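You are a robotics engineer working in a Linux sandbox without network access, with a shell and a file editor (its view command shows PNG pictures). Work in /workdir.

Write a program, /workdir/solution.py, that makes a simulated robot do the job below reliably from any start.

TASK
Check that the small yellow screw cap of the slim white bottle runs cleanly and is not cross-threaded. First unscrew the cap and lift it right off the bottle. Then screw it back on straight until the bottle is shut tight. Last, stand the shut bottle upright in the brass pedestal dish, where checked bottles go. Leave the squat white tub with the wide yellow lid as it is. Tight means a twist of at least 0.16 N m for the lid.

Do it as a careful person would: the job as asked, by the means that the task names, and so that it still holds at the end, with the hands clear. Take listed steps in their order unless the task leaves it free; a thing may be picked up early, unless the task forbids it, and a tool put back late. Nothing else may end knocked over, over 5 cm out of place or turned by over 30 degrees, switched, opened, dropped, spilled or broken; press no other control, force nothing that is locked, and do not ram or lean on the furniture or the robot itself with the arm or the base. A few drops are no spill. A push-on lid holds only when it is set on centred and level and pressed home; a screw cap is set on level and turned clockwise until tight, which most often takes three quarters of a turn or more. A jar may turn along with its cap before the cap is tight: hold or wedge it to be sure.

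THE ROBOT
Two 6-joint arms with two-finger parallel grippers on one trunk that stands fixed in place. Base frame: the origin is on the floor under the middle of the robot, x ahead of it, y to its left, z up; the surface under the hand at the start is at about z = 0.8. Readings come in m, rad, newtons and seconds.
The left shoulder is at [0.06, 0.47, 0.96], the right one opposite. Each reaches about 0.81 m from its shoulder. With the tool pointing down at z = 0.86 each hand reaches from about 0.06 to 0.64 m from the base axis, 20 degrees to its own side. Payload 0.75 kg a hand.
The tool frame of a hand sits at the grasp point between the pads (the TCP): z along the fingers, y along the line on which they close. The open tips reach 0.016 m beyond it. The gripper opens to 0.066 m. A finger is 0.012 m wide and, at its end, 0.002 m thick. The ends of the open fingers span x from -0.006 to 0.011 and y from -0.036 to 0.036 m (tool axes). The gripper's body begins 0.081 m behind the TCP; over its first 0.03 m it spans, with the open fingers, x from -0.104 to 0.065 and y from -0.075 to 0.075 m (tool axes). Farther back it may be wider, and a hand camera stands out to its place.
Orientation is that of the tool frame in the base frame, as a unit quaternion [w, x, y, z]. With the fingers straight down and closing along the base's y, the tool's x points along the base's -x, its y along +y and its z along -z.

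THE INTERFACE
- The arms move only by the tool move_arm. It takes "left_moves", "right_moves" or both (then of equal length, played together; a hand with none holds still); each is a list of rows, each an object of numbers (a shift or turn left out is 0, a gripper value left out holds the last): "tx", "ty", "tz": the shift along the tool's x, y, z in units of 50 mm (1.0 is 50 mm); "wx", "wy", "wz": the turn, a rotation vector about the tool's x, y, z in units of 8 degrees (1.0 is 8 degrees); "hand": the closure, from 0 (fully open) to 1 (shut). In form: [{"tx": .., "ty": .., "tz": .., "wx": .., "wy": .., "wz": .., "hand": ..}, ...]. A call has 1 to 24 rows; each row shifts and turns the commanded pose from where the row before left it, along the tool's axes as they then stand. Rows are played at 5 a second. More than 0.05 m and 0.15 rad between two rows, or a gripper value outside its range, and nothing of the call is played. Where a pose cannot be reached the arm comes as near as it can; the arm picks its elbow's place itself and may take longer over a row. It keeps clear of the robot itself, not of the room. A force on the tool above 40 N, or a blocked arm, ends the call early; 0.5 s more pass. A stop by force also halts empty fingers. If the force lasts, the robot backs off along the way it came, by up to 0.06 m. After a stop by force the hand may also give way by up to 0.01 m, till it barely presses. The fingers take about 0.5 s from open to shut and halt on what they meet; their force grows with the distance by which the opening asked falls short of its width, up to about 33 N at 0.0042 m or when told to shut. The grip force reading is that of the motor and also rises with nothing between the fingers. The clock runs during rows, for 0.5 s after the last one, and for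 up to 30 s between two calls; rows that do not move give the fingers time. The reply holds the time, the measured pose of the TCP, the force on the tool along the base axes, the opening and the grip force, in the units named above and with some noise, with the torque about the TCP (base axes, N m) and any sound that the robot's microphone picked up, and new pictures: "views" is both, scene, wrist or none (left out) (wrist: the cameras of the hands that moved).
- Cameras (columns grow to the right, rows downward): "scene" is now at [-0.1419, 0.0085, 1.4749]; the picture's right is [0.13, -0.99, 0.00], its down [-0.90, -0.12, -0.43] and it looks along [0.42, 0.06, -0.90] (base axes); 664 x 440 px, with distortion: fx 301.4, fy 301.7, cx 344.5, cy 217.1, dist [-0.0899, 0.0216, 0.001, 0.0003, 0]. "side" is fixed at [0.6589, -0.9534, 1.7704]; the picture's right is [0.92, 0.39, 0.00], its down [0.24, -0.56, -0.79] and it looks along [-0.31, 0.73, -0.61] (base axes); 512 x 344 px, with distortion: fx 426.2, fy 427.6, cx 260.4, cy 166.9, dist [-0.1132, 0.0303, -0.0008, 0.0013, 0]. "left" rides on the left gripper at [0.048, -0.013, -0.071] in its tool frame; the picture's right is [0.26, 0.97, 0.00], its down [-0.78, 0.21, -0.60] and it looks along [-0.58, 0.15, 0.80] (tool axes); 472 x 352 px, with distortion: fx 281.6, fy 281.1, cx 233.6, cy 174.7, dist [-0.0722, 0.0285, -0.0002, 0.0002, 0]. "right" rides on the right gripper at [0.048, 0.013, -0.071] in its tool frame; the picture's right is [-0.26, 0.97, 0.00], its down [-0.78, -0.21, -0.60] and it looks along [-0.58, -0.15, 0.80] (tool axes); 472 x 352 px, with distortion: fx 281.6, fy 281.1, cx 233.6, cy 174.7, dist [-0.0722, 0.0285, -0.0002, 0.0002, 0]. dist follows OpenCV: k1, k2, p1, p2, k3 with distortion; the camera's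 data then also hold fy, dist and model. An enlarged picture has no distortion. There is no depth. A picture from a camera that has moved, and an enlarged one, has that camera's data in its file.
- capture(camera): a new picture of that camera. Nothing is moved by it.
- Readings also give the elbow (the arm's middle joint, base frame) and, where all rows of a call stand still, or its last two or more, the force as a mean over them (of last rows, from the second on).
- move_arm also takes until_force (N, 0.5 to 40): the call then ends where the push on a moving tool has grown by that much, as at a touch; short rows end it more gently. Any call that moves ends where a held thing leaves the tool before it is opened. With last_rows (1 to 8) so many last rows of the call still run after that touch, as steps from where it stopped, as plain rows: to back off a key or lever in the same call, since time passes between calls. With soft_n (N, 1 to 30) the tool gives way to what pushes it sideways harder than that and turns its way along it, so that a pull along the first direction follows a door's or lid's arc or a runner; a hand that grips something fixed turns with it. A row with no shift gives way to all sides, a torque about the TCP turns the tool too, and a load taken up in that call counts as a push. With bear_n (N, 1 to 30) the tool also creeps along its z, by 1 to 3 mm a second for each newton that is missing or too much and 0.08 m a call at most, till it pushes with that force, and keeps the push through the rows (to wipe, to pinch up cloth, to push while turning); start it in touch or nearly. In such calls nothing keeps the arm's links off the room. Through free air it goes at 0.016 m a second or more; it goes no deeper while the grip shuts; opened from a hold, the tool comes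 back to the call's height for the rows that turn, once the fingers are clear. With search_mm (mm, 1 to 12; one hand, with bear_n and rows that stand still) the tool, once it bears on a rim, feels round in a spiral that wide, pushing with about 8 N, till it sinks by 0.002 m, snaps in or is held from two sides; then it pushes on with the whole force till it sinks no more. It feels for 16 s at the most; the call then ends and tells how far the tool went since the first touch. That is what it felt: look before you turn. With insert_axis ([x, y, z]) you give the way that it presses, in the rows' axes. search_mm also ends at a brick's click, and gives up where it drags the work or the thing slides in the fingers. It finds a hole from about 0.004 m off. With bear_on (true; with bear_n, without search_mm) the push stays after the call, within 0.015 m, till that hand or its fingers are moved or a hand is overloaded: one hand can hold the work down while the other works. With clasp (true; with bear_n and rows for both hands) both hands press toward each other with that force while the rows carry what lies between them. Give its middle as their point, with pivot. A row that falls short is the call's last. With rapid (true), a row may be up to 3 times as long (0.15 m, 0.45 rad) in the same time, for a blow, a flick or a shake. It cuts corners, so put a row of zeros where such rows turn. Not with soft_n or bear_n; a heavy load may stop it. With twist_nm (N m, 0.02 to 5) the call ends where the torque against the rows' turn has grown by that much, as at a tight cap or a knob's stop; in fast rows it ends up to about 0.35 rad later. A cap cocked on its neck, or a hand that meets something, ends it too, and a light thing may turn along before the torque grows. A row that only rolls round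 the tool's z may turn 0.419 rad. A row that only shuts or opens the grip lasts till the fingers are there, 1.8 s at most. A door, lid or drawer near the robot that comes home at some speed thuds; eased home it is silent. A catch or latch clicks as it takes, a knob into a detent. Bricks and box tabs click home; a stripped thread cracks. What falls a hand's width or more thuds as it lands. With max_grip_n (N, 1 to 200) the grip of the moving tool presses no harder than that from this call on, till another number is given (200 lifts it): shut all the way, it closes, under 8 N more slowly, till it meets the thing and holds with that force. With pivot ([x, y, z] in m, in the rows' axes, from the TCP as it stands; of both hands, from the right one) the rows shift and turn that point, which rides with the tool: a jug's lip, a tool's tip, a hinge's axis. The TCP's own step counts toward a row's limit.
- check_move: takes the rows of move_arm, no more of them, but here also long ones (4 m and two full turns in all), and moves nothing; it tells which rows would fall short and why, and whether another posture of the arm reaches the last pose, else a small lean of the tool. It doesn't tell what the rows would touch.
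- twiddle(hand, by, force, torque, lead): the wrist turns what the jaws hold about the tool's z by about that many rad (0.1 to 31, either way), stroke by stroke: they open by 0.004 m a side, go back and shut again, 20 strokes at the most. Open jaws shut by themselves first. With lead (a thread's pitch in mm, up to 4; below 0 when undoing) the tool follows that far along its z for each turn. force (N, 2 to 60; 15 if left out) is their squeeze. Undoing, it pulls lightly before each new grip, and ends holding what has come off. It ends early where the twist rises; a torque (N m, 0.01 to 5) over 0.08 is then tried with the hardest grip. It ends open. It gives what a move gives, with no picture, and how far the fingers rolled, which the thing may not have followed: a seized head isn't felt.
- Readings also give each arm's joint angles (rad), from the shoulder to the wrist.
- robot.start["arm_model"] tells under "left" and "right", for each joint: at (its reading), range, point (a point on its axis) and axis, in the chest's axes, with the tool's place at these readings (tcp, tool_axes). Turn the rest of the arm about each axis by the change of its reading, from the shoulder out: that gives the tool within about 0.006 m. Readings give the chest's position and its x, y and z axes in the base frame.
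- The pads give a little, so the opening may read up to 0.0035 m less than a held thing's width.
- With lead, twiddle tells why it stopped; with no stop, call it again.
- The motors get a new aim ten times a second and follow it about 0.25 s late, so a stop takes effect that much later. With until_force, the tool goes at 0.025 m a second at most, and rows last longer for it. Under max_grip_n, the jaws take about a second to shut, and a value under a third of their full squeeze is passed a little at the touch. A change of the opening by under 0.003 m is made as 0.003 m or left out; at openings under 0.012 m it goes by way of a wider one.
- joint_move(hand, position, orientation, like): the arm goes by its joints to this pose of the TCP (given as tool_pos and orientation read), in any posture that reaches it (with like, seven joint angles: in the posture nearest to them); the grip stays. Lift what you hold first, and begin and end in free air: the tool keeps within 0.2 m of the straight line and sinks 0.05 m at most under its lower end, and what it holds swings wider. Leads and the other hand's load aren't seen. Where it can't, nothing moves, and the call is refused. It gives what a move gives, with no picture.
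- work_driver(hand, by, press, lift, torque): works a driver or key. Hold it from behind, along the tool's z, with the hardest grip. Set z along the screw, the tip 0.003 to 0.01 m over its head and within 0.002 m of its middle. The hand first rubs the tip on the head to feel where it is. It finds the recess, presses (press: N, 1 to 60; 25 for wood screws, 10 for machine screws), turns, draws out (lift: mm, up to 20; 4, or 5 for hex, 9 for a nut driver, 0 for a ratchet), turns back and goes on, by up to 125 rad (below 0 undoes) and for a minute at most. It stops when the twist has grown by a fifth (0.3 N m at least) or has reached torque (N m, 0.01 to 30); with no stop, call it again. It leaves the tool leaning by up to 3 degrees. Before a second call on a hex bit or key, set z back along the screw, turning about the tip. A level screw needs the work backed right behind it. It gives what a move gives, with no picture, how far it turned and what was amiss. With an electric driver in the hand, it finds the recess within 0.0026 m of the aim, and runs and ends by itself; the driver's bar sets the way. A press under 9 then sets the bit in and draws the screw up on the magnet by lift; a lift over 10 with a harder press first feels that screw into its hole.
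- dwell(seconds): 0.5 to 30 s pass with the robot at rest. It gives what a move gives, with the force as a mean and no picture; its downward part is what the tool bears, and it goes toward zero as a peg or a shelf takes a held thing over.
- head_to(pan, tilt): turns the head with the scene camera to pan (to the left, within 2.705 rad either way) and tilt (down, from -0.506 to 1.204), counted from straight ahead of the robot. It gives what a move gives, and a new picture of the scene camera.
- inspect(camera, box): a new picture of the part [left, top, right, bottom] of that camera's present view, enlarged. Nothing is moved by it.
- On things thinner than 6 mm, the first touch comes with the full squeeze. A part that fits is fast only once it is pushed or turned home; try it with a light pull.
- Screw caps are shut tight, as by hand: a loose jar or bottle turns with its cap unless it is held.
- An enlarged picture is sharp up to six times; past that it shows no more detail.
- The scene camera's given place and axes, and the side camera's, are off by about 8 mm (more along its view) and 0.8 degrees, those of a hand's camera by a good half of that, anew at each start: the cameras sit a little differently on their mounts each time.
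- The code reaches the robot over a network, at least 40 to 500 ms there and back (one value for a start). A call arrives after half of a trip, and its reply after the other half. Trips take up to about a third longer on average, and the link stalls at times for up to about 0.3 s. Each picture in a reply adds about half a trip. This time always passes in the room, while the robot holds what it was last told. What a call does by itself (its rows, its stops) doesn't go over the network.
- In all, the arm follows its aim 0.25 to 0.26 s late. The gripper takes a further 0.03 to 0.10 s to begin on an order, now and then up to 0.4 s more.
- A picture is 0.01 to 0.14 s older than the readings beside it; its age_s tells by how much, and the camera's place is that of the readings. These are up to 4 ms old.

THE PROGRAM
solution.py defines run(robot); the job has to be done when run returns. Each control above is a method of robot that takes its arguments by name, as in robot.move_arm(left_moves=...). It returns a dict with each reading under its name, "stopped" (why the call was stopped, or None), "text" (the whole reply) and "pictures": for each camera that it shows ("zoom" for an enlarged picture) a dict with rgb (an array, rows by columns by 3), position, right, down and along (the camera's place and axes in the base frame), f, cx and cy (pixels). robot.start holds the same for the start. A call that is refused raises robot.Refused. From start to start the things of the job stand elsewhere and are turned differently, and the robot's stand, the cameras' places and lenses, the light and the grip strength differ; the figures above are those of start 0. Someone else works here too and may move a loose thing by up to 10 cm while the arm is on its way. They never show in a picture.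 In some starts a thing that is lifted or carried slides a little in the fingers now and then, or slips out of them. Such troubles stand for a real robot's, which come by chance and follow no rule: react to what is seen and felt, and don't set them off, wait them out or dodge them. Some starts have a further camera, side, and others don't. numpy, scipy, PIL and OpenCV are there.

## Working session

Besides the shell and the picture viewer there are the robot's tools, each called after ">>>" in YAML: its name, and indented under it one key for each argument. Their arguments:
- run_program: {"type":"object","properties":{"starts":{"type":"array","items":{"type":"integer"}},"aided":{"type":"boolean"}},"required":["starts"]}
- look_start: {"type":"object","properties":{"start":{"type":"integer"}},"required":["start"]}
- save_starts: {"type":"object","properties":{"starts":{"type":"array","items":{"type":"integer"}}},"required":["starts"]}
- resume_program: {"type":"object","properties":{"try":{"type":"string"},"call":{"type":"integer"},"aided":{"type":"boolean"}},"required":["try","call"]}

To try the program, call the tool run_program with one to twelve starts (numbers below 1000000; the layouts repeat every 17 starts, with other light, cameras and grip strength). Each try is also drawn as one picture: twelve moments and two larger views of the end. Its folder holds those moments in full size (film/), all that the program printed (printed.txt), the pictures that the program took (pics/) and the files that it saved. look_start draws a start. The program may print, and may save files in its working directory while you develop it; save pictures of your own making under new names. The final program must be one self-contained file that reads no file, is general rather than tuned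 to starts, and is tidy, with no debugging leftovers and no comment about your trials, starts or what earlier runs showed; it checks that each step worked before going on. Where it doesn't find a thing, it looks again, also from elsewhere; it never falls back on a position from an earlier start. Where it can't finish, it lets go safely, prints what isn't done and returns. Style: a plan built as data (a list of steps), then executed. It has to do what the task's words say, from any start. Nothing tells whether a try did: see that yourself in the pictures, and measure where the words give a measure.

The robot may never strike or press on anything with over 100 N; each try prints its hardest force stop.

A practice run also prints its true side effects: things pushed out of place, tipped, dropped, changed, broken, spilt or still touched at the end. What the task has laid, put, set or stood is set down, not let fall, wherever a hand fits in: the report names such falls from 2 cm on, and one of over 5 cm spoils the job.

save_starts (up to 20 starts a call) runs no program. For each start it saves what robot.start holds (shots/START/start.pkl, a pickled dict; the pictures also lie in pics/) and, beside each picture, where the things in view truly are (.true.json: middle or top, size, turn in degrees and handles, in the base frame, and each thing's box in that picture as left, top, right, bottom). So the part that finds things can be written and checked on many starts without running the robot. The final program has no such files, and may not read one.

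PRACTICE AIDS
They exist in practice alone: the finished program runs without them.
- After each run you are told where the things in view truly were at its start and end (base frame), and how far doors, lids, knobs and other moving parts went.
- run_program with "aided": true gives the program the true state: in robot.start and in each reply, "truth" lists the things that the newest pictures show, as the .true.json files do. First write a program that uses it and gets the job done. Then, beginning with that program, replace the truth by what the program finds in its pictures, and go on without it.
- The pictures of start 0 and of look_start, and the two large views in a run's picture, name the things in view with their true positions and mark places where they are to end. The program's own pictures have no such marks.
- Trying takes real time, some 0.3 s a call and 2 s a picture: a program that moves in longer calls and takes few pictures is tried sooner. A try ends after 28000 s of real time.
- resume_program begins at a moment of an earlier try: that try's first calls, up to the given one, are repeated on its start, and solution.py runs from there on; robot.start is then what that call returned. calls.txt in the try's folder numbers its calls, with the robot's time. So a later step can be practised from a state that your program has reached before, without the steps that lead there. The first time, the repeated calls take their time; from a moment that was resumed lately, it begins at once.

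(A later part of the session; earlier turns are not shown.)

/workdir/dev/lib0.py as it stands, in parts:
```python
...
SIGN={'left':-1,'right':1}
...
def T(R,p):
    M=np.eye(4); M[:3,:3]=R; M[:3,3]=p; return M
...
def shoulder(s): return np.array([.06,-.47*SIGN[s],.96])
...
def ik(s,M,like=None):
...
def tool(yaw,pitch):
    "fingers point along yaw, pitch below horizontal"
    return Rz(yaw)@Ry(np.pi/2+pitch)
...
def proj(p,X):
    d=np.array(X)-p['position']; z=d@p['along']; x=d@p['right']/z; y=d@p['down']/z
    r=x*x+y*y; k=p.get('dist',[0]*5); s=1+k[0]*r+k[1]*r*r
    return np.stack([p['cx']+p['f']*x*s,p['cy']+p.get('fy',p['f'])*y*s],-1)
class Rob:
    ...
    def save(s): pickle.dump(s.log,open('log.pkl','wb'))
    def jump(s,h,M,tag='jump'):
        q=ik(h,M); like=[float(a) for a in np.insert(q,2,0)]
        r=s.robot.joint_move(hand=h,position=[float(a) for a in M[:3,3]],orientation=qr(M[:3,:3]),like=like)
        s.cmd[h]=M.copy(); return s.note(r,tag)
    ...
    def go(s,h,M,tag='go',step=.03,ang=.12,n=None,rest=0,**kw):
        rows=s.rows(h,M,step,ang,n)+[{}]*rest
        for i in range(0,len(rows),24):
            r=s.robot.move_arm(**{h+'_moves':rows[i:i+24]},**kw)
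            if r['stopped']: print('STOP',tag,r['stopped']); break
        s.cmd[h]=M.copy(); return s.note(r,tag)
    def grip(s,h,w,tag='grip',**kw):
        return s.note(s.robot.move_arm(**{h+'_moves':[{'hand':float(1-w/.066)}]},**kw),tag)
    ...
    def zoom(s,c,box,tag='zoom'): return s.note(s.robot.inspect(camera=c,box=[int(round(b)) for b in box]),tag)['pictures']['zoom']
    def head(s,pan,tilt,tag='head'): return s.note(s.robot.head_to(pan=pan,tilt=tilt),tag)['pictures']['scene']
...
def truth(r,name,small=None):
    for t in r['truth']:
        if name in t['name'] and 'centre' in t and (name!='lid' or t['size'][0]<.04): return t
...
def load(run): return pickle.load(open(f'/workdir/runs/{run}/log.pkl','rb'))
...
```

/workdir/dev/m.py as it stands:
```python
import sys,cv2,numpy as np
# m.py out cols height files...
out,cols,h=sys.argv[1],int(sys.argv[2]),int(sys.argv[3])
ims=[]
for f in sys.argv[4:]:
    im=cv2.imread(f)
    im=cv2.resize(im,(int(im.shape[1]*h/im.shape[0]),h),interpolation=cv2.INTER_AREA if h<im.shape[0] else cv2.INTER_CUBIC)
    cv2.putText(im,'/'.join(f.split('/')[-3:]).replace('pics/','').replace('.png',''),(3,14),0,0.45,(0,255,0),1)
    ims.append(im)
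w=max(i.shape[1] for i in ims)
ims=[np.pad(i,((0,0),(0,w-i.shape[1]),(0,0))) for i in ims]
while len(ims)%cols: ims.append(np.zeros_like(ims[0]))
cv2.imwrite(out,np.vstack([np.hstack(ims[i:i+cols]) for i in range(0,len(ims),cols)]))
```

```bash
cd /workdir/runs/004_start0; cut -c1-260 out.txt; cd pics; ls *.png | tr '\n' ' '
```

```text
 r t 6.0 p [0.2576 0.0865 0.9635] dp [ 1.5 -0.6 -2.5] q6 -0.009 F [2.7, 4.0, 6.7] M [-0.46, 0.1, 0.04] w 0.066 0.1 B ([0.286, 0.172, 0.866], 171.0, 0) C ([0.286, 0.172, 0.927], 171.0, 0) 
settle 0 [-0.1 -1.1 -1.1] [-1.4 -1.8  3.3 -4.7  4.9  0.1]
settle 1 [-1.  -0.7 -3.4] [ 1.8  4.8  2.9  2.8 -2.7 -0.6]
settle 2 [-1.2 -0.5 -3.9] [ 1.4  4.7  1.4 -1.5  3.2  3.8]
settle 3 [ 1.4 -0.6 -2.4] [-2.   4.7 -0.5  2.7 -0.9  1.3]
approach r t 11.1 p [0.2575 0.0865 0.8936] dp [ -2.4  -6.  -28.9] q6 0.002 F [0.4, -1.4, -6.6] M [-0.42, 0.12, 0.06] w 0.066 0.1 B ([0.286, 0.172, 0.866], 171.0, 0) C ([0.286, 0.172, 0.927], 171.0, 0) 
settle 0 [-0.7 -1.  -1.6] [ 0.4  1.5  4.2 -0.3 -4.6 -2.9]
settle 1 [-0.4 -0.1 -1.4] [ 1.9  0.8 -0.7  7.2  6.1 -8. ]
settle 2 [-1.7  0.6 -0.8] [  0.9   0.6  -1.2 -10.    4.4   7.7]
settle 3 [-0.2  0.5 -0.3] [-0.3  1.3 -2.3 -4.3  1.8 -2.2]
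approach r t 16.4 p [0.2626 0.1065 0.8657] dp [ -3.2  -4.5 -23.3] q6 -0.005 F [-0.8, -2.8, -2.0] M [-0.4, 0.09, 0.02] w 0.066 0.0 B ([0.286, 0.172, 0.866], 171.0, 0) C ([0.286, 0.172, 0.927], 171.0, 0) 
settle 0 [ 0.6 -1.6 -3.8] [-0.5  4.8  3.7  7.1 -3.6  0.9]
settle 1 [-0.2  0.4 -3. ] [ 0.2  4.4 -4.8 -2.2 10.6 -2.1]
settle 2 [-0.2  0.6 -1.8] [-0.1  3.9 -4.2 -4.2  5.1 -2.7]
settle 3 [ 0.2 -0.9 -3.1] [-0.3  4.   1.4  2.5 -0.1  1.3]
approach r t 21.5 p [0.2729 0.1334 0.8629] dp [ -1.6  -3.  -27.1] q6 0.000 F [5.4, 15.8, -7.0] M [-0.43, 0.06, 0.09] w 0.066 0.0 B ([0.286, 0.172, 0.866], 171.0, 0) C ([0.286, 0.172, 0.927], 171.0, 0) 
settle 0 [-0.3 -1.6 -4.4] [-0.7  4.2  5.7 -2.9 -4.2  7.5]
settle 1 [ 0.6  0.  -2.4] [  0.8   4.2  -3.5  12.3   5.1 -15.3]
settle 2 [-0.3  0.4 -1.4] [ -1.2   3.3  -2.6 -14.    1.1  12.3]
settle 3 [ 0.4 -0.8 -2.1] [ 0.2  2.9  2.2  8.9 -4.1 -5.5]
approach r t 26.6 p [0.2864 0.1712 0.8639] dp [  0.2  -3.6 -26.4] q6 -0.007 F [4.9, 11.9, -4.7] M [-0.24, 0.03, 0.06] w 0.066 0.0 B ([0.285, 0.174, 0.866], 175.0, 0) C ([0.285, 0.174, 0.927], 175.0, 0) 
held r t 28.9 p [0.2854 0.1713 0.864 ] dp [ -0.8  -3.5 -26.3] q6 -0.007 F [4.0, 11.5, 0.2] M [-0.32, 0.16, -0.08] w 0.0458 32.9 B ([0.276, 0.177, 0.867], 178.0, 1) C ([0.275, 0.177, 0.928], 178.0, 1) 
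settle 0 [ 0.  -0.9  2.1] [ 1.5  0.6 -8.  -0.   7.4  1.5]
settle 1 [-0.3  0.5 -1. ] [-0.6  0.1  3.3  0.9 -1.6 -0.9]
settle 2 [ 0.4 -0.3 -0.1] [ 0.1  0.5 -0.3 -0.9 -2.   0.4]
every row is in reach
every row is in reach
settle 0 [ 0.7 -0.6  2. ] [ 0.8 -2.8 -3.3 -2.6  0.3 -6.5]
settle 1 [-0.1  0.5 -1.2] [-1.3  0.7  3.3  1.4 -2.5  0.3]
settle 2 [-0.1  0.6 -0.6] [ 0.1  1.5  0.1 -1.7  2.5  2.7]
settle 3 [ 0.  -0.1 -0.3] [ 0.2  2.3 -2.  -0.2  2.5  2.3]
settle 0 [-0.2  0.1  2.1] [ 0.2 -5.  -0.9  0.2  3.  -3.7]
settle 1 [ 0.  -0.6 -0.2] [ 0.9 -0.   0.7  0.2 -3.6 -3. ]
 l t 43.4 p [0.286  0.1714 0.9328] dp [-0.4  1.1  0.6] q6 -2.602 F [0.9, -1.4, 5.7] M [0.27, 0.18, -0.06] w 0.066 0.2 B ([0.275, 0.176, 0.867], 178.0, 1) C ([0.275, 0.176, 0.928], 178.0, 1) 
cap l t 45.4 p [0.2857 0.1718 0.9317] dp [-0.7  1.5 -0.5] q6 -2.602 F [-5.6, 6.6, 0.5] M [-0.32, -0.27, -0.05] w 0.0205 33.0 B ([0.275, 0.176, 0.867], 178.0, 1) C ([0.275, 0.177, 0.928], 178.0, 1) 
undo l t 46.3 p [0.2858 0.1715 0.9316] dp [-0.6  1.2 -0.6] q6 -2.585 F [1.3, -3.3, 8.1] M [0.35, 0.25, -0.24] w 0.0204 33.1 B ([0.275, 0.176, 0.867], 178.0, 1) C ([0.275, 0.177, 0.928], 178.0, 1) 
undo l t 47.1 p [0.2855 0.1716 0.9315] dp [-0.9  1.3 -0.7] q6 -2.562 F [-2.4, 3.2, 3.5] M [0.11, 0.01, -0.3] w 0.0203 32.4 B ([0.275, 0.176, 0.867], 179.0, 1) C ([0.274, 0.176, 0.928], 179.0, 1) 
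undo l t 48.1 p [0.286  0.1715 0.9315] dp [-0.4  1.2 -0.7] q6 -2.527 F [-2.4, 4.0, 4.0] M [-0.11, -0.01, -0.21] w 0.0199 33.0 B ([0.274, 0.175, 0.867], 179.0, 1) C ([0.274, 0.176, 0.928], 179.0, 1) 
undo l t 48.9 p [0.2862 0.1717 0.9315] dp [-0.2  1.4 -0.7] q6 -2.498 F [-3.0, 5.6, 2.6] M [-0.24, -0.08, -0.22] w 0.0198 33.3 B ([0.274, 0.175, 0.867], 179.0, 1) C ([0.274, 0.176, 0.928], 179.0, 1) 
undo l t 49.9 p [0.2867 0.1718 0.9315] dp [ 0.3  1.5 -0.7] q6 -2.463 F [-1.2, 2.2, 5.4] M [-0.06, 0.04, -0.17] w 0.0192 32.8 B ([0.274, 0.175, 0.867], 179.0, 1) C ([0.274, 0.175, 0.928], 179.0, 1) 
undo l t 50.7 p [0.2871 0.1719 0.9315] dp [ 0.7  1.6 -0.8] q6 -2.440 F [3.7, -3.0, 9.5] M [0.3, 0.34, -0.23] w 0.0189 32.9 B ([0.274, 0.175, 0.867], 179.0, 1) C ([0.274, 0.175, 0.928], 180.0, 1) 
undo l t 51.5 p [0.2874 0.1722 0.9313] dp [ 1.   1.9 -1. ] q6 -2.410 F [1.1, 2.4, 4.8] M [-0.05, -0.1, -0.32] w 0.0187 32.9 B ([0.274, 0.175, 0.867], 179.0, 1) C ([0.274, 0.175, 0.928], 180.0, 0) 
undo l t 52.5 p [0.2882 0.1729 0.9315] dp [ 1.8  2.6 -0.8] q6 -2.358 F [0.1, 4.7, 5.2] M [0.08, -0.05, -0.08] w 0.0177 33.5 B ([0.274, 0.175, 0.867], 179.0, 1) C ([0.274, 0.175, 0.928], 179.0, 1) 
undo l t 53.3 p [0.2895 0.1737 0.9315] dp [ 3.1  3.4 -0.8] q6 -2.272 F [-0.4, 8.0, 5.5] M [-0.24, -0.04, -0.1] w 0.0164 33.1 B ([0.274, 0.175, 0.867], 179.0, 1) C ([0.274, 0.175, 0.928], 179.0, 1) 
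undo l t 54.7 p [0.2905 0.174  0.932 ] dp [ 4.1  3.7 -0.4] q6 -2.164 F [1.6, -1.5, 2.1] M [0.18, 0.25, -0.01] w 0.0 25.1 B ([0.271, 0.176, 0.867], 180.0, 2) C ([0.269, 0.174, 0.928], 180.0, 2) stopped in row 1 (left hand): the held thing left the tool; the com
     >> ['stopped in row 1 (left hand): the held thing left the tool; the commanded pose is now the measured one']
undo l t 55.5 p [0.2908 0.1743 0.932 ] dp [ 4.4  4.  -0.4] q6 -2.072 F [0.2, 0.1, 1.0] M [-0.04, -0.11, -0.08] w 0.0 24.9 B ([0.271, 0.176, 0.867], 180.0, 2) C ([0.269, 0.174, 0.928], 180.0, 3) 
undo l t 56.3 p [0.2926 0.176  0.9317] dp [ 6.2  5.7 -0.9] q6 -1.782 F [-0.2, 2.6, 0.2] M [-0.34, -0.12, -0.01] w 0.0 25.6 B ([0.271, 0.176, 0.867], 180.0, 3) C ([0.269, 0.174, 0.928], 180.0, 3) 
undo l t 57.4 p [0.2944 0.1774 0.9319] dp [ 8.   7.1 -0.8] q6 -1.480 F [5.1, 0.4, 2.3] M [-0.18, 0.11, -0.04] w 0.0 25.6 B ([0.271, 0.176, 0.867], 180.0, 3) C ([0.268, 0.173, 0.928], 180.0, 3) 
undo l t 58.4 p [0.2945 0.1774 0.932 ] dp [ 8.1  7.1 -0.9] q6 -1.176 F [3.5, 0.7, 0.2] M [0.01, 0.03, -0.01] w 0.0 25.4 B ([0.271, 0.176, 0.867], 180.0, 3) C ([0.268, 0.173, 0.928], 180.0, 3) 
undo l t 59.4 p [0.2917 0.1755 0.9321] dp [ 5.3  5.2 -0.9] q6 -0.871 F [1.3, 0.6, 0.0] M [0.06, 0.11, 0.02] w 0.0 25.9 B ([0.27, 0.176, 0.867], 180.0, 3) C ([0.268, 0.173, 0.928], 180.0, 3) 
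undo l t 60.5 p [0.2909 0.1751 0.9317] dp [ 4.5  4.8 -1.4] q6 -0.569 F [-1.3, 3.4, -1.5] M [-0.1, 0.01, 0.01] w 0.0 25.2 B ([0.27, 0.176, 0.867], 180.0, 3) C ([0.268, 0.173, 0.928], 180.0, 3) 
undo l t 61.6 p [0.2914 0.1754 0.932 ] dp [ 5.   5.1 -1.3] q6 -0.279 F [2.2, -0.7, 1.2] M [0.21, 0.13, -0.06] w 0.0 25.8 B ([0.27, 0.176, 0.867], 180.0, 3) C ([0.268, 0.173, 0.928], 180.0, 3) 
undo l t 62.6 p [0.2935 0.1773 0.9321] dp [ 7.1  7.  -1.3] q6 0.016 F [2.0, 2.6, 1.1] M [-0.12, 0.04, -0.07] w 0.0 25.4 B ([0.27, 0.176, 0.867], 180.0, 4) C ([0.268, 0.173, 0.928], 180.0, 4) 
undo l t 63.8 p [0.2955 0.1789 0.932 ] dp [ 9.1  8.6 -1.6] q6 0.321 F [5.1, 3.4, 2.1] M [-0.37, -0.05, -0.1] w 0.0 25.1 B ([0.27, 0.175, 0.867], 180.0, 4) C ([0.268, 0.172, 0.928], 180.0, 4) 
undo l t 64.9 p [0.2941 0.1775 0.9322] dp [ 7.7  7.2 -1.5] q6 0.625 F [3.3, 0.0, 1.8] M [0.29, 0.15, -0.04] w 0.0 25.3 B ([0.27, 0.176, 0.868], 180.0, 4) C ([0.267, 0.172, 0.928], 180.0, 4) 
undo l t 65.9 p [0.2916 0.1757 0.9322] dp [ 5.2  5.4 -1.7] q6 0.923 F [1.2, 1.2, -0.6] M [0.22, 0.11, -0.04] w 0.0 24.9 B ([0.27, 0.176, 0.868], 180.0, 4) C ([0.267, 0.172, 0.928], 180.0, 4) 
undo l t 67.0 p [0.2916 0.1758 0.9322] dp [ 5.2  5.5 -1.8] q6 1.220 F [4.5, -1.8, 1.0] M [0.12, 0.22, 0.03] w 0.0 25.4 B ([0.27, 0.176, 0.868], 180.0, 4) C ([0.267, 0.172, 0.928], 180.0, 4) 
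undo l t 68.0 p [0.2936 0.177  0.9321] dp [ 7.2  6.7 -2. ] q6 1.518 F [4.9, 1.1, 0.6] M [-0.25, -0.01, -0.06] w 0.0 25.6 B ([0.27, 0.175, 0.868], 180.0, 5) C ([0.267, 0.172, 0.928], 180.0, 5) 
undo l t 69.0 p [0.2946 0.1782 0.9322] dp [ 8.2  7.9 -2.1] q6 1.826 F [4.5, 1.9, -0.3] M [0.03, 0.0, -0.04] w 0.0 25.7 B ([0.27, 0.175, 0.868], 180.0, 5) C ([0.267, 0.171, 0.928], 180.0, 5) 
undo l t 70.1 p [0.2925 0.1768 0.9324] dp [ 6.1  6.5 -2. ] q6 2.131 F [3.0, 1.0, -1.6] M [-0.03, -0.09, -0.05] w 0.0 25.7 B ([0.27, 0.176, 0.868], 180.0, 5) C ([0.266, 0.171, 0.928], 180.0, 5) 
undo l t 71.1 p [0.2905 0.1751 0.9325] dp [ 4.1  4.8 -2.1] q6 2.424 F [2.1, -1.4, -0.3] M [0.1, 0.0, -0.07] w 0.0 25.7 B ([0.27, 0.175, 0.868], 180.0, 5) C ([0.267, 0.171, 0.928], 180.0, 5) 
000_left.png 000_right.png 000_scene.png 000_side.png 001_scene.png 009_right.png 010_zoom.png 016_right.png 017_zoom.png 023_right.png 024_zoom.png 030_right.png 031_zoom.png 032_zoom.png 033_zoom.png 034_right.png 039_left.png 048_left.png 049_right.png 053_left.png 054_right.png 055_zoom.png 056_zoom.png 057_left.png 072_right.png 074_right.png 077_right.png 079_right.png 081_right.png 083_right.png 085_right.png 088_right.png 090_right.png 092_right.png 094_right.png 096_right.png 099_right.png 101_right.png 103_right.png 104_zoom.png 
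```

View /workdir/runs/004_start0/film.png

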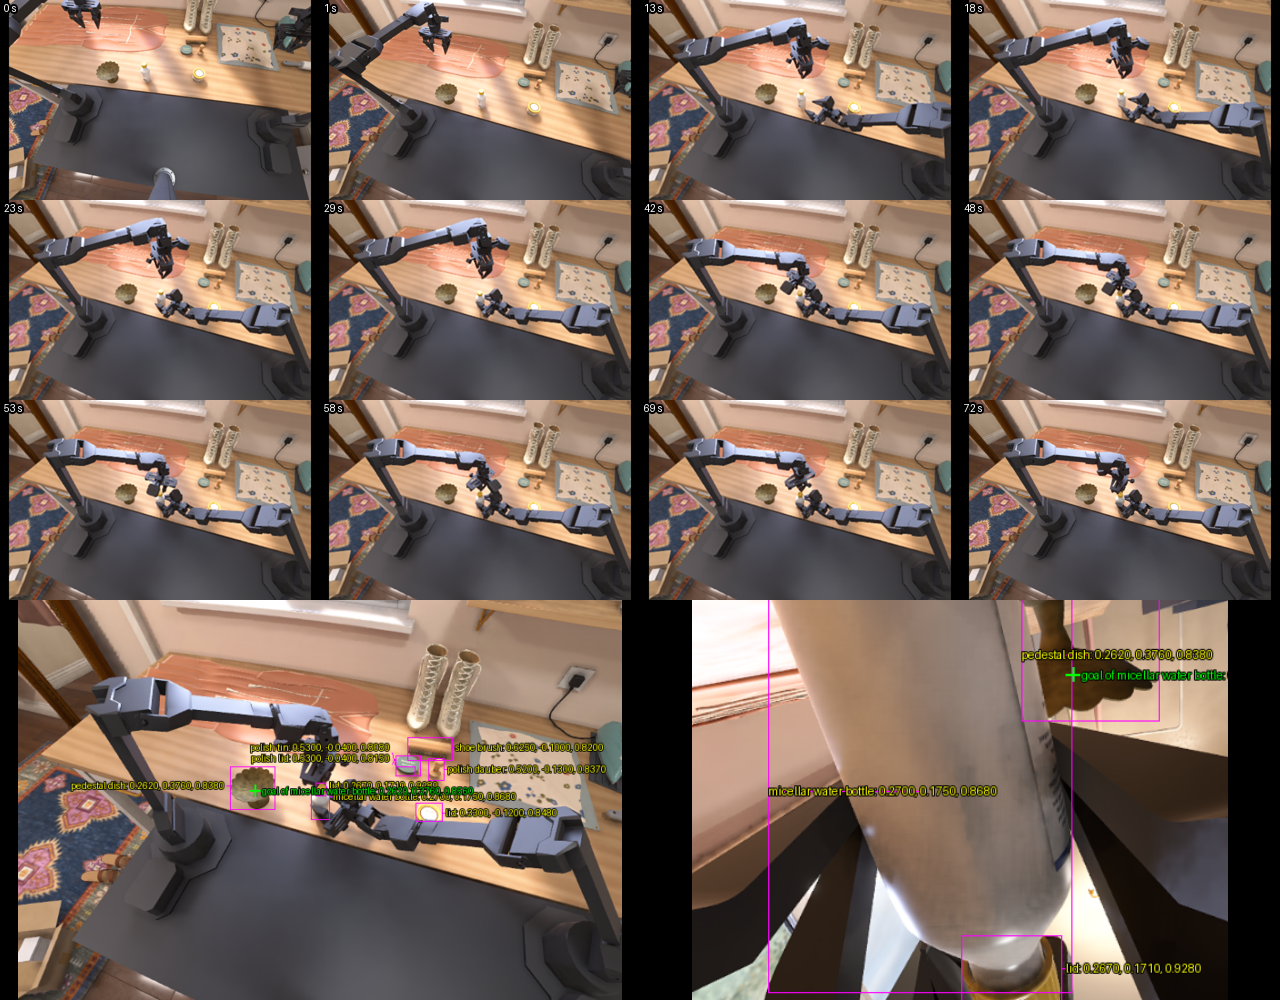

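```bash
cd /workdir/runs/004_start0/pics; python3 /workdir/dev/m.py /tmp/a.png 4 330 009_right.png 016_right.png 023_right.png 030_right.png 034_right.png 039_left.png 053_left.png 054_right.png 032_zoom.png 033_zoom.png 055_zoom.png 056_zoom.png
```

```text
(no output)
```

View /tmp/a.png

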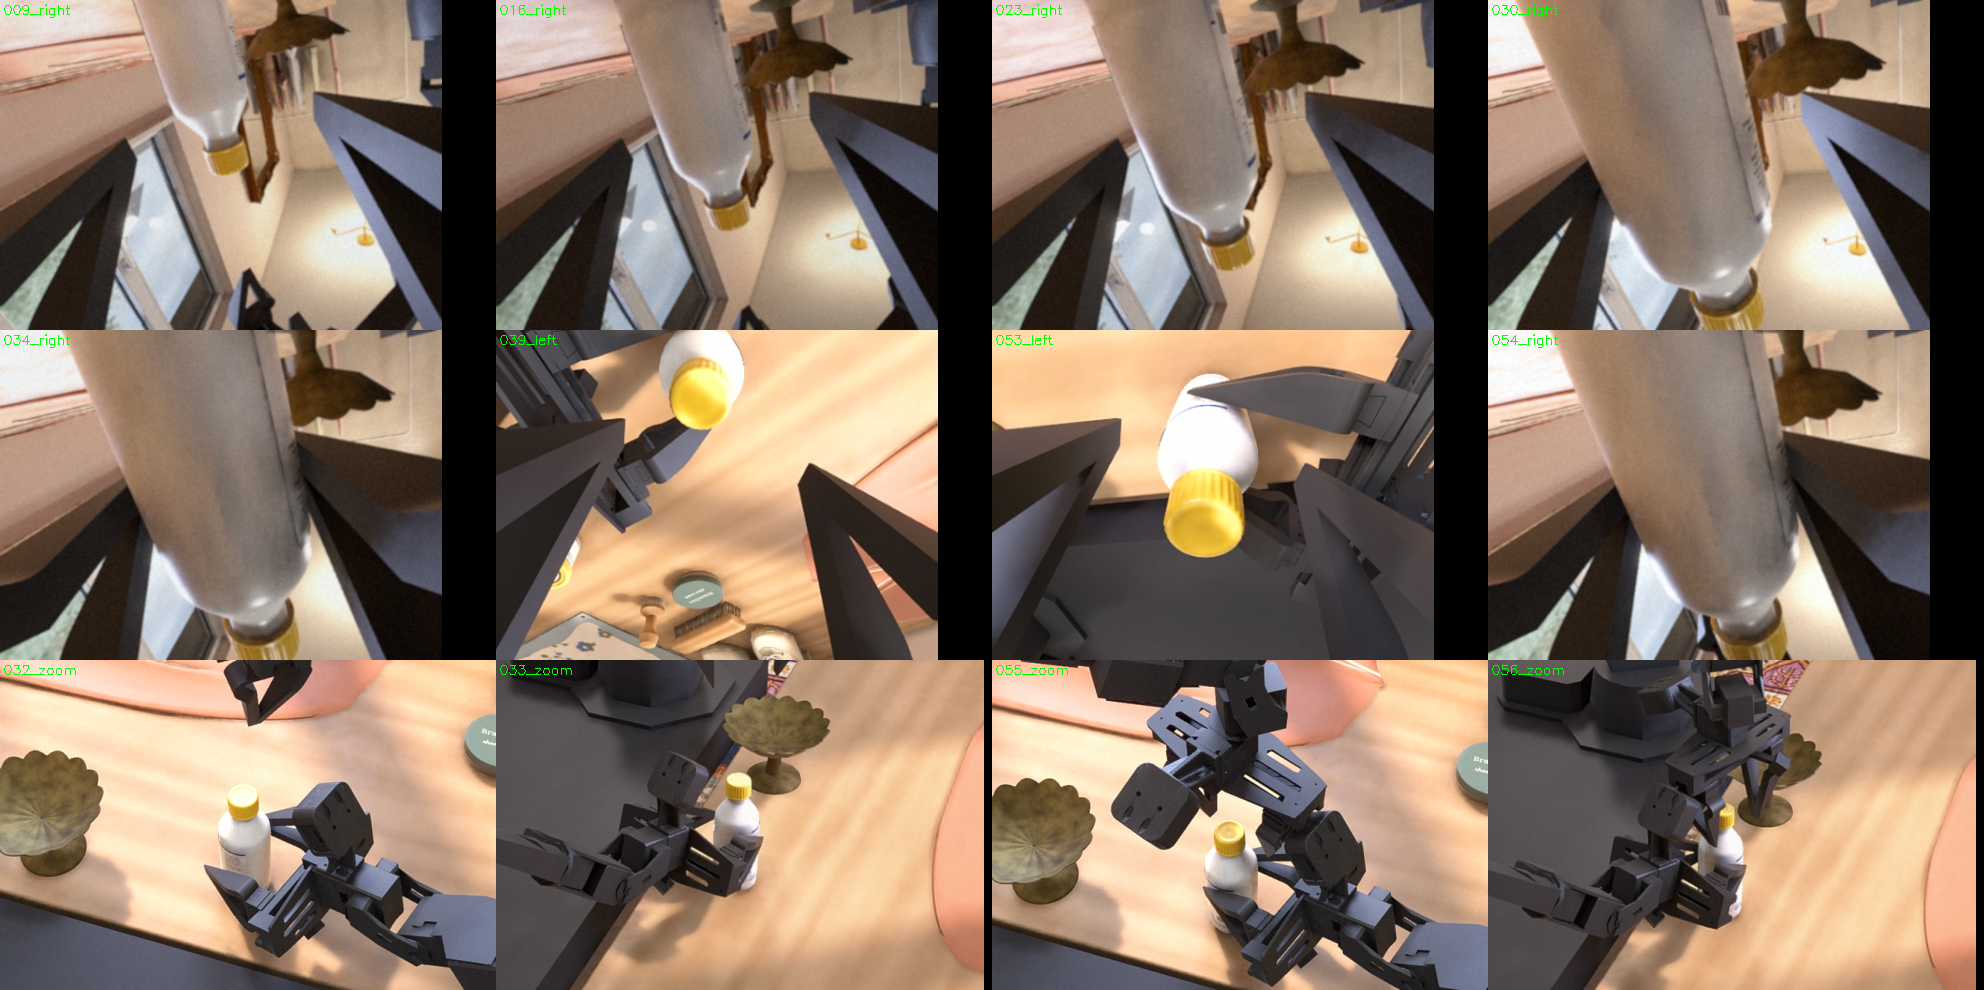

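```bash
cd /workdir; cat >> dev/lib0.py <<'E'
def zoomon(R,cam,X,half,tag='zoom'):
    p=R.pics[cam]; H,W=p['rgb'].shape[:2]; u,v=proj(p,X)
    hh=min(H/2,half*p['f']/((np.array(X)-p['position'])@p['along'])); hw=hh*W/H
    u=np.clip(u,hw,W-hw); v=np.clip(v,hh,H-hh)
    return R.zoom(cam,[u-hw,v-hh,u+hw,v+hh],tag)
E
cat > solution.py <<'E'
import sys; sys.path.insert(0,'/workdir/dev')
from lib0 import *
def run(robot):
    R=Rob(robot); b=np.array(truth(robot.start,'bottle')['centre']); d=np.array(truth(robot.start,'dish')['centre'])
    try:
        for h in SIGN:
            M=R.cmd[h].copy(); M[2,3]=1.1; R.go(h,M)
        park={h:T(tool(0,np.pi/2),[.3,-.5*SIGN[h],1.1]) for h in SIGN}
        for h in SIGN: R.jump(h,park[h])
        R.head(0,0.9,tag='scene')
        zoomon(R,'scene',b,.085,'scene_bottle'); zoomon(R,'scene',d,.085,'scene_dish')
        if 'side' in R.pics: zoomon(R,'side',b,.085,'side_bottle'); zoomon(R,'side',d,.085,'side_dish')
        for h in SIGN:
            for w in (.03,.048,.066):
                R.grip(h,w,tag='f'); R.go(h,R.cmd[h],views='wrist',tag='fingers')
                R.zoom(h,[90,40,390,264],'fingerzoom')
        for h in SIGN:
            a=np.arctan2(*(b-shoulder(h))[1::-1])
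            G=T(tool(a,np.pi/2),[b[0],b[1],.99])
            if ik(h,G) is not None:
                R.jump(h,T(G[:3,:3],[b[0],b[1],1.02]) if ik(h,T(G[:3,:3],[b[0],b[1],1.02])) is not None else G)
                for z,t in ((.99,0),(.97,0),(.97,1.57),(.97,3.0),(.97,0),(.97,-1.57),(.97,0)):
                    R.go(h,T(tool(a+t,np.pi/2),[b[0],b[1],z]),ang=.4 if z==R.cmd[h][2,3] and 0 else .14,views='wrist',tag='top',rest=1)
                    zoomon(R,h,b+[0,0,.035],.05,'topzoom')
                M=R.cmd[h].copy(); M[2,3]=1.03; R.go(h,M)
                R.jump(h,park[h])
        for h in SIGN:
          for X,name in ((b,'bottle'),(d,'dish')):
            a=np.arctan2(*(X-shoulder(h))[1::-1]); u=np.array([np.cos(a),np.sin(a),0])
            if not .45<np.linalg.norm((X-shoulder(h))[:2])<.8: continue
            G=lambda back,z,pit: T(tool(a,np.radians(pit)),np.r_[X[:2],z]-back*u)
            R.jump(h,G(.11,1.03,37))
            for v in ((.11,.98,55),(.11,.935,37),(.11,.94,20)):
                R.go(h,G(*v),views='wrist',tag='side_'+name,rest=1); zoomon(R,h,X,.08,'sidezoom_'+name)
                if name=='bottle': zoomon(R,h,X+[0,0,.045],.035,'sidezoom_cap')
            R.go(h,G(.11,1.05,37)); R.jump(h,park[h])
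    finally: R.save()
E
```

```text
(no output)
```

>>> run_program:
  starts: [0,1,12,15]
  aided: true

```text
start 0: the program ran to its end; ended at 59 s after 56 calls; force stops 0; side effects: none; picture: runs/005_start0/film.png
truly, at the start (base frame, m): micellar water bottle middle [0.286, 0.172, 0.866], turned 171.0 degrees; pedestal dish top [0.262, 0.376, 0.856], turned 107.0 degrees; pedestal dish middle [0.262, 0.376, 0.838], turned 107.0 degrees; lid middle [0.286, 0.172, 0.927], turned 171.0 degrees; neck scarf middle [0.661, -0.451, 0.805], its own corners [[0.482, -0.262, 0.809], [0.478, -0.609, 0.805], [0.82, -0.625, 0.812], [0.825, -0.279, 0.805]], 100% lying open; fourth bench drawer middle [0.408, -0.568, 0.673], slid to 0.0 (shut 0.0, open 0.34); right yoke tassel cord middle [0.624, 0.511, 0.805]; lid middle [0.33, -0.12, 0.848], turned -90.0 degrees; polish dauber middle [0.52, -0.13, 0.837], turned -90.0 degrees; body butter jar middle [0.33, -0.12, 0.825], turned -90.0 degrees; lint roller middle [0.52, -0.78, 0.826], turned -90.0 degrees; right neck tassel cord middle [0.696, 0.535, 0.805]
truly, at the end (base frame, m): micellar water bottle middle [0.286, 0.172, 0.866], turned 171.0 degrees; pedestal dish top [0.262, 0.376, 0.856], turned 107.0 degrees; pedestal dish middle [0.262, 0.376, 0.838], turned 107.0 degrees; lid middle [0.286, 0.172, 0.927], turned 171.0 degrees; right yoke tassel cord middle [0.624, 0.511, 0.805]; fourth bench drawer middle [0.408, -0.568, 0.673], slid to 0.0 (shut 0.0, open 0.34)
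truly, parts that move: fourth bench drawer slides from 0 (shut) to 340 (open) mm: 0 at the start, 0 to 0 on the way, 0 at the end; second bench drawer slides from 0 (shut) to 340 (open) mm: 0 at the start, 0 to 0 on the way, 0 at the end

start 1: the program ran to its end; ended at 75 s after 68 calls; force stops 0; side effects: none; picture: runs/005_start1/film.png
truly, at the start (base frame, m): micellar water bottle middle [0.438, 0.106, 0.866], turned -63.0 degrees; pedestal dish top [0.397, 0.279, 0.856], turned -94.0 degrees; lid middle [0.438, 0.106, 0.927], turned -63.0 degrees; pedestal dish middle [0.397, 0.279, 0.838], turned -94.0 degrees; lid middle [0.43, -0.193, 0.848], turned -90.0 degrees; body butter jar middle [0.43, -0.193, 0.825], turned -90.0 degrees; polish lid middle [0.63, -0.09, 0.815], turned -90.0 degrees; polish tin middle [0.63, -0.09, 0.808], turned -90.0 degrees; polish dauber middle [0.62, -0.18, 0.837], turned -90.0 degrees; third bench drawer middle [0.508, -0.113, 0.673], slid to -0.0 (shut 0.0, open 0.34)
truly, at the end (base frame, m): micellar water bottle middle [0.438, 0.106, 0.866], turned -63.0 degrees; pedestal dish top [0.397, 0.279, 0.856], turned -94.0 degrees; pedestal dish middle [0.397, 0.279, 0.838], turned -94.0 degrees; lid middle [0.43, -0.193, 0.848], turned -90.0 degrees; body butter jar middle [0.43, -0.193, 0.825], turned -90.0 degrees; lid middle [0.438, 0.106, 0.927], turned -63.0 degrees
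truly, parts that move: third bench drawer slides from 0 (shut) to 340 (open) mm: -0 at the start, -0 to -0 on the way, -0 at the end; second bench drawer slides from 0 (shut) to 340 (open) mm: 0 at the start, 0 to 0 on the way, 0 at the end

start 12: the program ran to its end; ended at 87 s after 74 calls; force stops 0; side effects: none; picture: runs/005_start12/film.png
truly, at the start (base frame, m): micellar water bottle middle [0.342, -0.202, 0.866], turned -42.0 degrees; pedestal dish top [0.431, 0.033, 0.856], turned 46.0 degrees; lid middle [0.342, -0.202, 0.927], turned -42.0 degrees; pedestal dish middle [0.431, 0.033, 0.838], turned 46.0 degrees; lid middle [0.43, -0.399, 0.848], turned -90.0 degrees; body butter jar middle [0.43, -0.399, 0.825], turned -90.0 degrees; polish lid middle [0.63, 0.01, 0.815], turned -90.0 degrees; polish dauber middle [0.62, -0.08, 0.837], turned -90.0 degrees; polish tin middle [0.63, 0.01, 0.808], turned -90.0 degrees; third bench drawer middle [0.508, -0.013, 0.673], slid to -0.0 (shut 0.0, open 0.34)
truly, at the end (base frame, m): micellar water bottle middle [0.342, -0.202, 0.866], turned -42.0 degrees; pedestal dish top [0.431, 0.033, 0.856], turned 46.0 degrees; lid middle [0.43, -0.399, 0.848], turned -90.0 degrees; body butter jar middle [0.43, -0.399, 0.825], turned -90.0 degrees; lid middle [0.342, -0.202, 0.927], turned -42.0 degrees
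truly, parts that move: third bench drawer slides from 0 (shut) to 340 (open) mm: -0 at the start, -0 to -0 on the way, -0 at the end

start 15: the program ran to its end; ended at 76 s after 74 calls; force stops 0; side effects: none; picture: runs/005_start15/film.png
truly, at the start (base frame, m): micellar water bottle middle [0.393, -0.182, 0.866], turned 129.0 degrees; pedestal dish top [0.404, 0.118, 0.856], turned 155.0 degrees; lid middle [0.393, -0.182, 0.927], turned 129.0 degrees; pedestal dish middle [0.404, 0.118, 0.838], turned 155.0 degrees; lid middle [0.415, -0.36, 0.848], turned -90.0 degrees; body butter jar middle [0.415, -0.36, 0.825], turned -90.0 degrees; polish dauber middle [0.57, -0.18, 0.837], turned -90.0 degrees; polish lid middle [0.58, -0.09, 0.815], turned -90.0 degrees; polish tin middle [0.58, -0.09, 0.808], turned -90.0 degrees
truly, at the end (base frame, m): micellar water bottle middle [0.393, -0.182, 0.866], turned 129.0 degrees; pedestal dish top [0.404, 0.118, 0.856], turned 155.0 degrees; lid middle [0.415, -0.36, 0.848], turned -90.0 degrees; body butter jar middle [0.415, -0.36, 0.825], turned -90.0 degrees; lid middle [0.393, -0.182, 0.927], turned 129.0 degrees
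truly, parts that move: third bench drawer slides from 0 (shut) to 340 (open) mm: -0 at the start, -0 to -0 on the way, -0 at the end; second bench drawer slides from 0 (shut) to 340 (open) mm: 0 at the start, 0 to 0 on the way, 0 at the end
```

```bash
cd /workdir; cat >> dev/lib0.py <<'E'
def pics(run,tags):
    return [(l,p) for l in load(run) if l['tag'] in tags for p in l['pics'].values()]
def mont(ims,cols,h,out='/tmp/a.png',names=None):
    ims=[cv2.resize(np.ascontiguousarray(i[:,:,::-1]),(int(i.shape[1]*h/i.shape[0]),h),interpolation=cv2.INTER_AREA if h<i.shape[0] else cv2.INTER_CUBIC) for i in ims]
    if names:
        for i,n in zip(ims,names): cv2.putText(i,str(n),(3,14),0,.45,(0,255,0))
    w=max(i.shape[1] for i in ims); ims=[np.pad(i,((0,0),(0,w-i.shape[1]),(0,0))) for i in ims]
    while len(ims)%cols: ims.append(np.zeros_like(ims[0]))
    cv2.imwrite(out,np.vstack([np.hstack(ims[i:i+cols]) for i in range(0,len(ims),cols)]))
E
cat > /tmp/f.py <<'E'
import sys; sys.path.insert(0,'/workdir/dev')
from lib0 import *
g=lambda r,t:[p['rgb'] for l,p in pics(r,[t])]
mont([g('005_start15','sidezoom_bottle')[1],g('005_start15','sidezoom_cap')[1],g('005_start12','sidezoom_dish')[1],g('005_start12','fingerzoom')[0],g('005_start12','fingerzoom')[2],g('005_start12','fingerzoom')[5]],3,490)
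E
python3 /tmp/f.py
```

```text
(no output)
```

View /tmp/a.png

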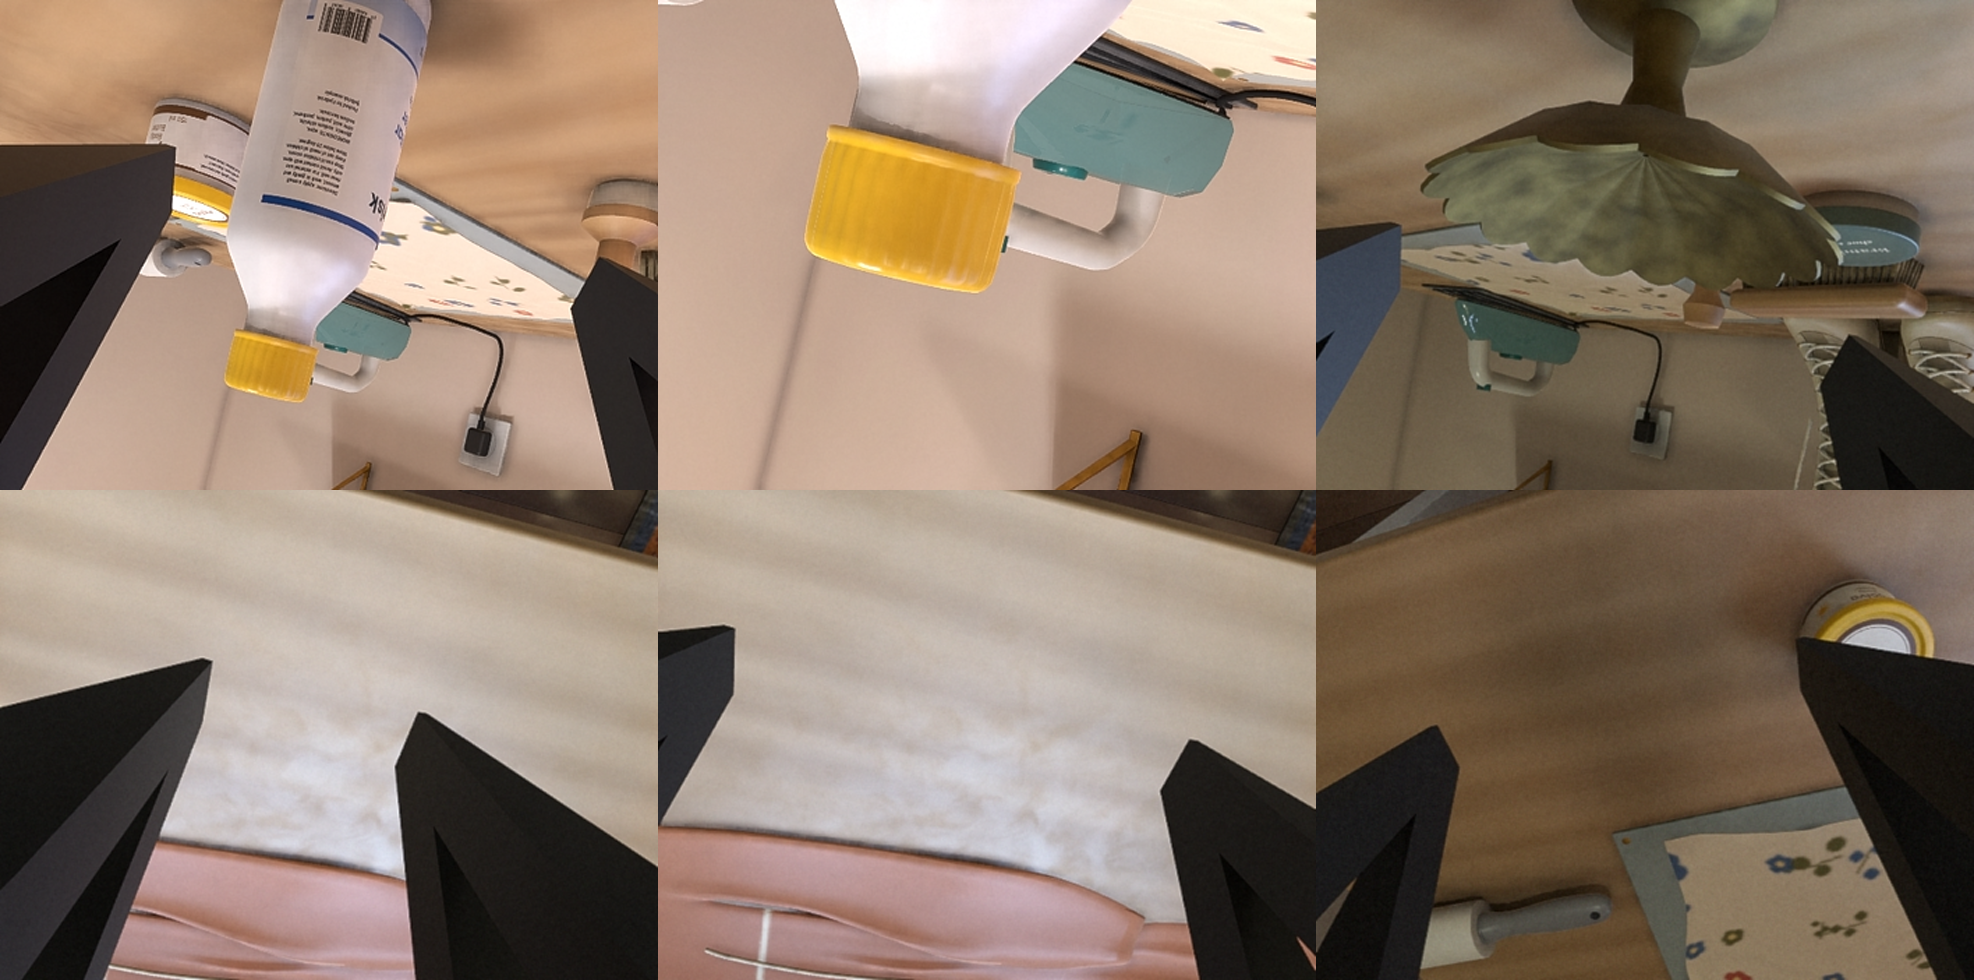

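>>> save_starts:
  starts: [17,18,19,20,21,22,23,24,25,26,27,28,29,30,31,32,33,34,35,36]

```text
shots/17: start.pkl, pics/000_scene.true.json, pics/000_right.true.json, pics/000_left.true.json, pics/000_side.true.json
shots/18: start.pkl, pics/000_scene.true.json, pics/000_right.true.json, pics/000_left.true.json, pics/000_side.true.json
shots/19: start.pkl, pics/000_scene.true.json, pics/000_right.true.json, pics/000_left.true.json, pics/000_side.true.json
shots/20: start.pkl, pics/000_scene.true.json, pics/000_right.true.json, pics/000_left.true.json, pics/000_side.true.json
shots/21: start.pkl, pics/000_scene.true.json, pics/000_right.true.json, pics/000_left.true.json, pics/000_side.true.json
shots/22: start.pkl, pics/000_scene.true.json, pics/000_right.true.json, pics/000_left.true.json, pics/000_side.true.json
shots/23: start.pkl, pics/000_scene.true.json, pics/000_right.true.json, pics/000_left.true.json, pics/000_side.true.json
shots/24: start.pkl, pics/000_scene.true.json, pics/000_right.true.json, pics/000_left.true.json, pics/000_side.true.json
shots/25: start.pkl, pics/000_scene.true.json, pics/000_right.true.json, pics/000_left.true.json, pics/000_side.true.json
shots/26: start.pkl, pics/000_scene.true.json, pics/000_right.true.json, pics/000_left.true.json, pics/000_side.true.json
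shots/27: start.pkl, pics/000_scene.true.json, pics/000_right.true.json, pics/000_left.true.json, pics/000_side.true.json
shots/28: start.pkl, pics/000_scene.true.json, pics/000_right.true.json, pics/000_left.true.json, pics/000_side.true.json
shots/29: start.pkl, pics/000_scene.true.json, pics/000_right.true.json, pics/000_left.true.json, pics/000_side.true.json
shots/30: start.pkl, pics/000_scene.true.json, pics/000_right.true.json, pics/000_left.true.json, pics/000_side.true.json
shots/31: start.pkl, pics/000_scene.true.json, pics/000_right.true.json, pics/000_left.true.json, pics/000_side.true.json
shots/32: start.pkl, pics/000_scene.true.json, pics/000_right.true.json, pics/000_left.true.json, pics/000_side.true.json
shots/33: start.pkl, pics/000_scene.true.json, pics/000_right.true.json, pics/000_left.true.json, pics/000_side.true.json
shots/34: start.pkl, pics/000_scene.true.json, pics/000_right.true.json, pics/000_left.true.json, pics/000_side.true.json
shots/35: start.pkl, pics/000_scene.true.json, pics/000_right.true.json, pics/000_left.true.json, pics/000_side.true.json
shots/36: start.pkl, pics/000_scene.true.json, pics/000_right.true.json, pics/000_left.true.json, pics/000_side.true.json
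```

>>> save_starts:
  starts: [37,38,39,40,41,42,43,44,45,46,47,48,49,50,51,52,53,54,55,56]

```text
shots/37: start.pkl, pics/000_scene.true.json, pics/000_right.true.json, pics/000_left.true.json, pics/000_side.true.json
shots/38: start.pkl, pics/000_scene.true.json, pics/000_right.true.json, pics/000_left.true.json, pics/000_side.true.json
shots/39: start.pkl, pics/000_scene.true.json, pics/000_right.true.json, pics/000_left.true.json, pics/000_side.true.json
shots/40: start.pkl, pics/000_scene.true.json, pics/000_right.true.json, pics/000_left.true.json, pics/000_side.true.json
shots/41: start.pkl, pics/000_scene.true.json, pics/000_right.true.json, pics/000_left.true.json, pics/000_side.true.json
shots/42: start.pkl, pics/000_scene.true.json, pics/000_right.true.json, pics/000_left.true.json, pics/000_side.true.json
shots/43: start.pkl, pics/000_scene.true.json, pics/000_right.true.json, pics/000_left.true.json, pics/000_side.true.json
shots/44: start.pkl, pics/000_scene.true.json, pics/000_right.true.json, pics/000_left.true.json, pics/000_side.true.json
shots/45: start.pkl, pics/000_scene.true.json, pics/000_right.true.json, pics/000_left.true.json, pics/000_side.true.json
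shots/46: start.pkl, pics/000_scene.true.json, pics/000_right.true.json, pics/000_left.true.json, pics/000_side.true.json
shots/47: start.pkl, pics/000_scene.true.json, pics/000_right.true.json, pics/000_left.true.json, pics/000_side.true.json
shots/48: start.pkl, pics/000_scene.true.json, pics/000_right.true.json, pics/000_left.true.json, pics/000_side.true.json
shots/49: start.pkl, pics/000_scene.true.json, pics/000_right.true.json, pics/000_left.true.json, pics/000_side.true.json
shots/50: start.pkl, pics/000_scene.true.json, pics/000_right.true.json, pics/000_left.true.json, pics/000_side.true.json
shots/51: start.pkl, pics/000_scene.true.json, pics/000_right.true.json, pics/000_left.true.json, pics/000_side.true.json
shots/52: start.pkl, pics/000_scene.true.json, pics/000_right.true.json, pics/000_left.true.json, pics/000_side.true.json
shots/53: start.pkl, pics/000_scene.true.json, pics/000_right.true.json, pics/000_left.true.json, pics/000_side.true.json
shots/54: start.pkl, pics/000_scene.true.json, pics/000_right.true.json, pics/000_left.true.json, pics/000_side.true.json
shots/55: start.pkl, pics/000_scene.true.json, pics/000_right.true.json, pics/000_left.true.json, pics/000_side.true.json
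shots/56: start.pkl, pics/000_scene.true.json, pics/000_right.true.json, pics/000_left.true.json, pics/000_side.true.json
```

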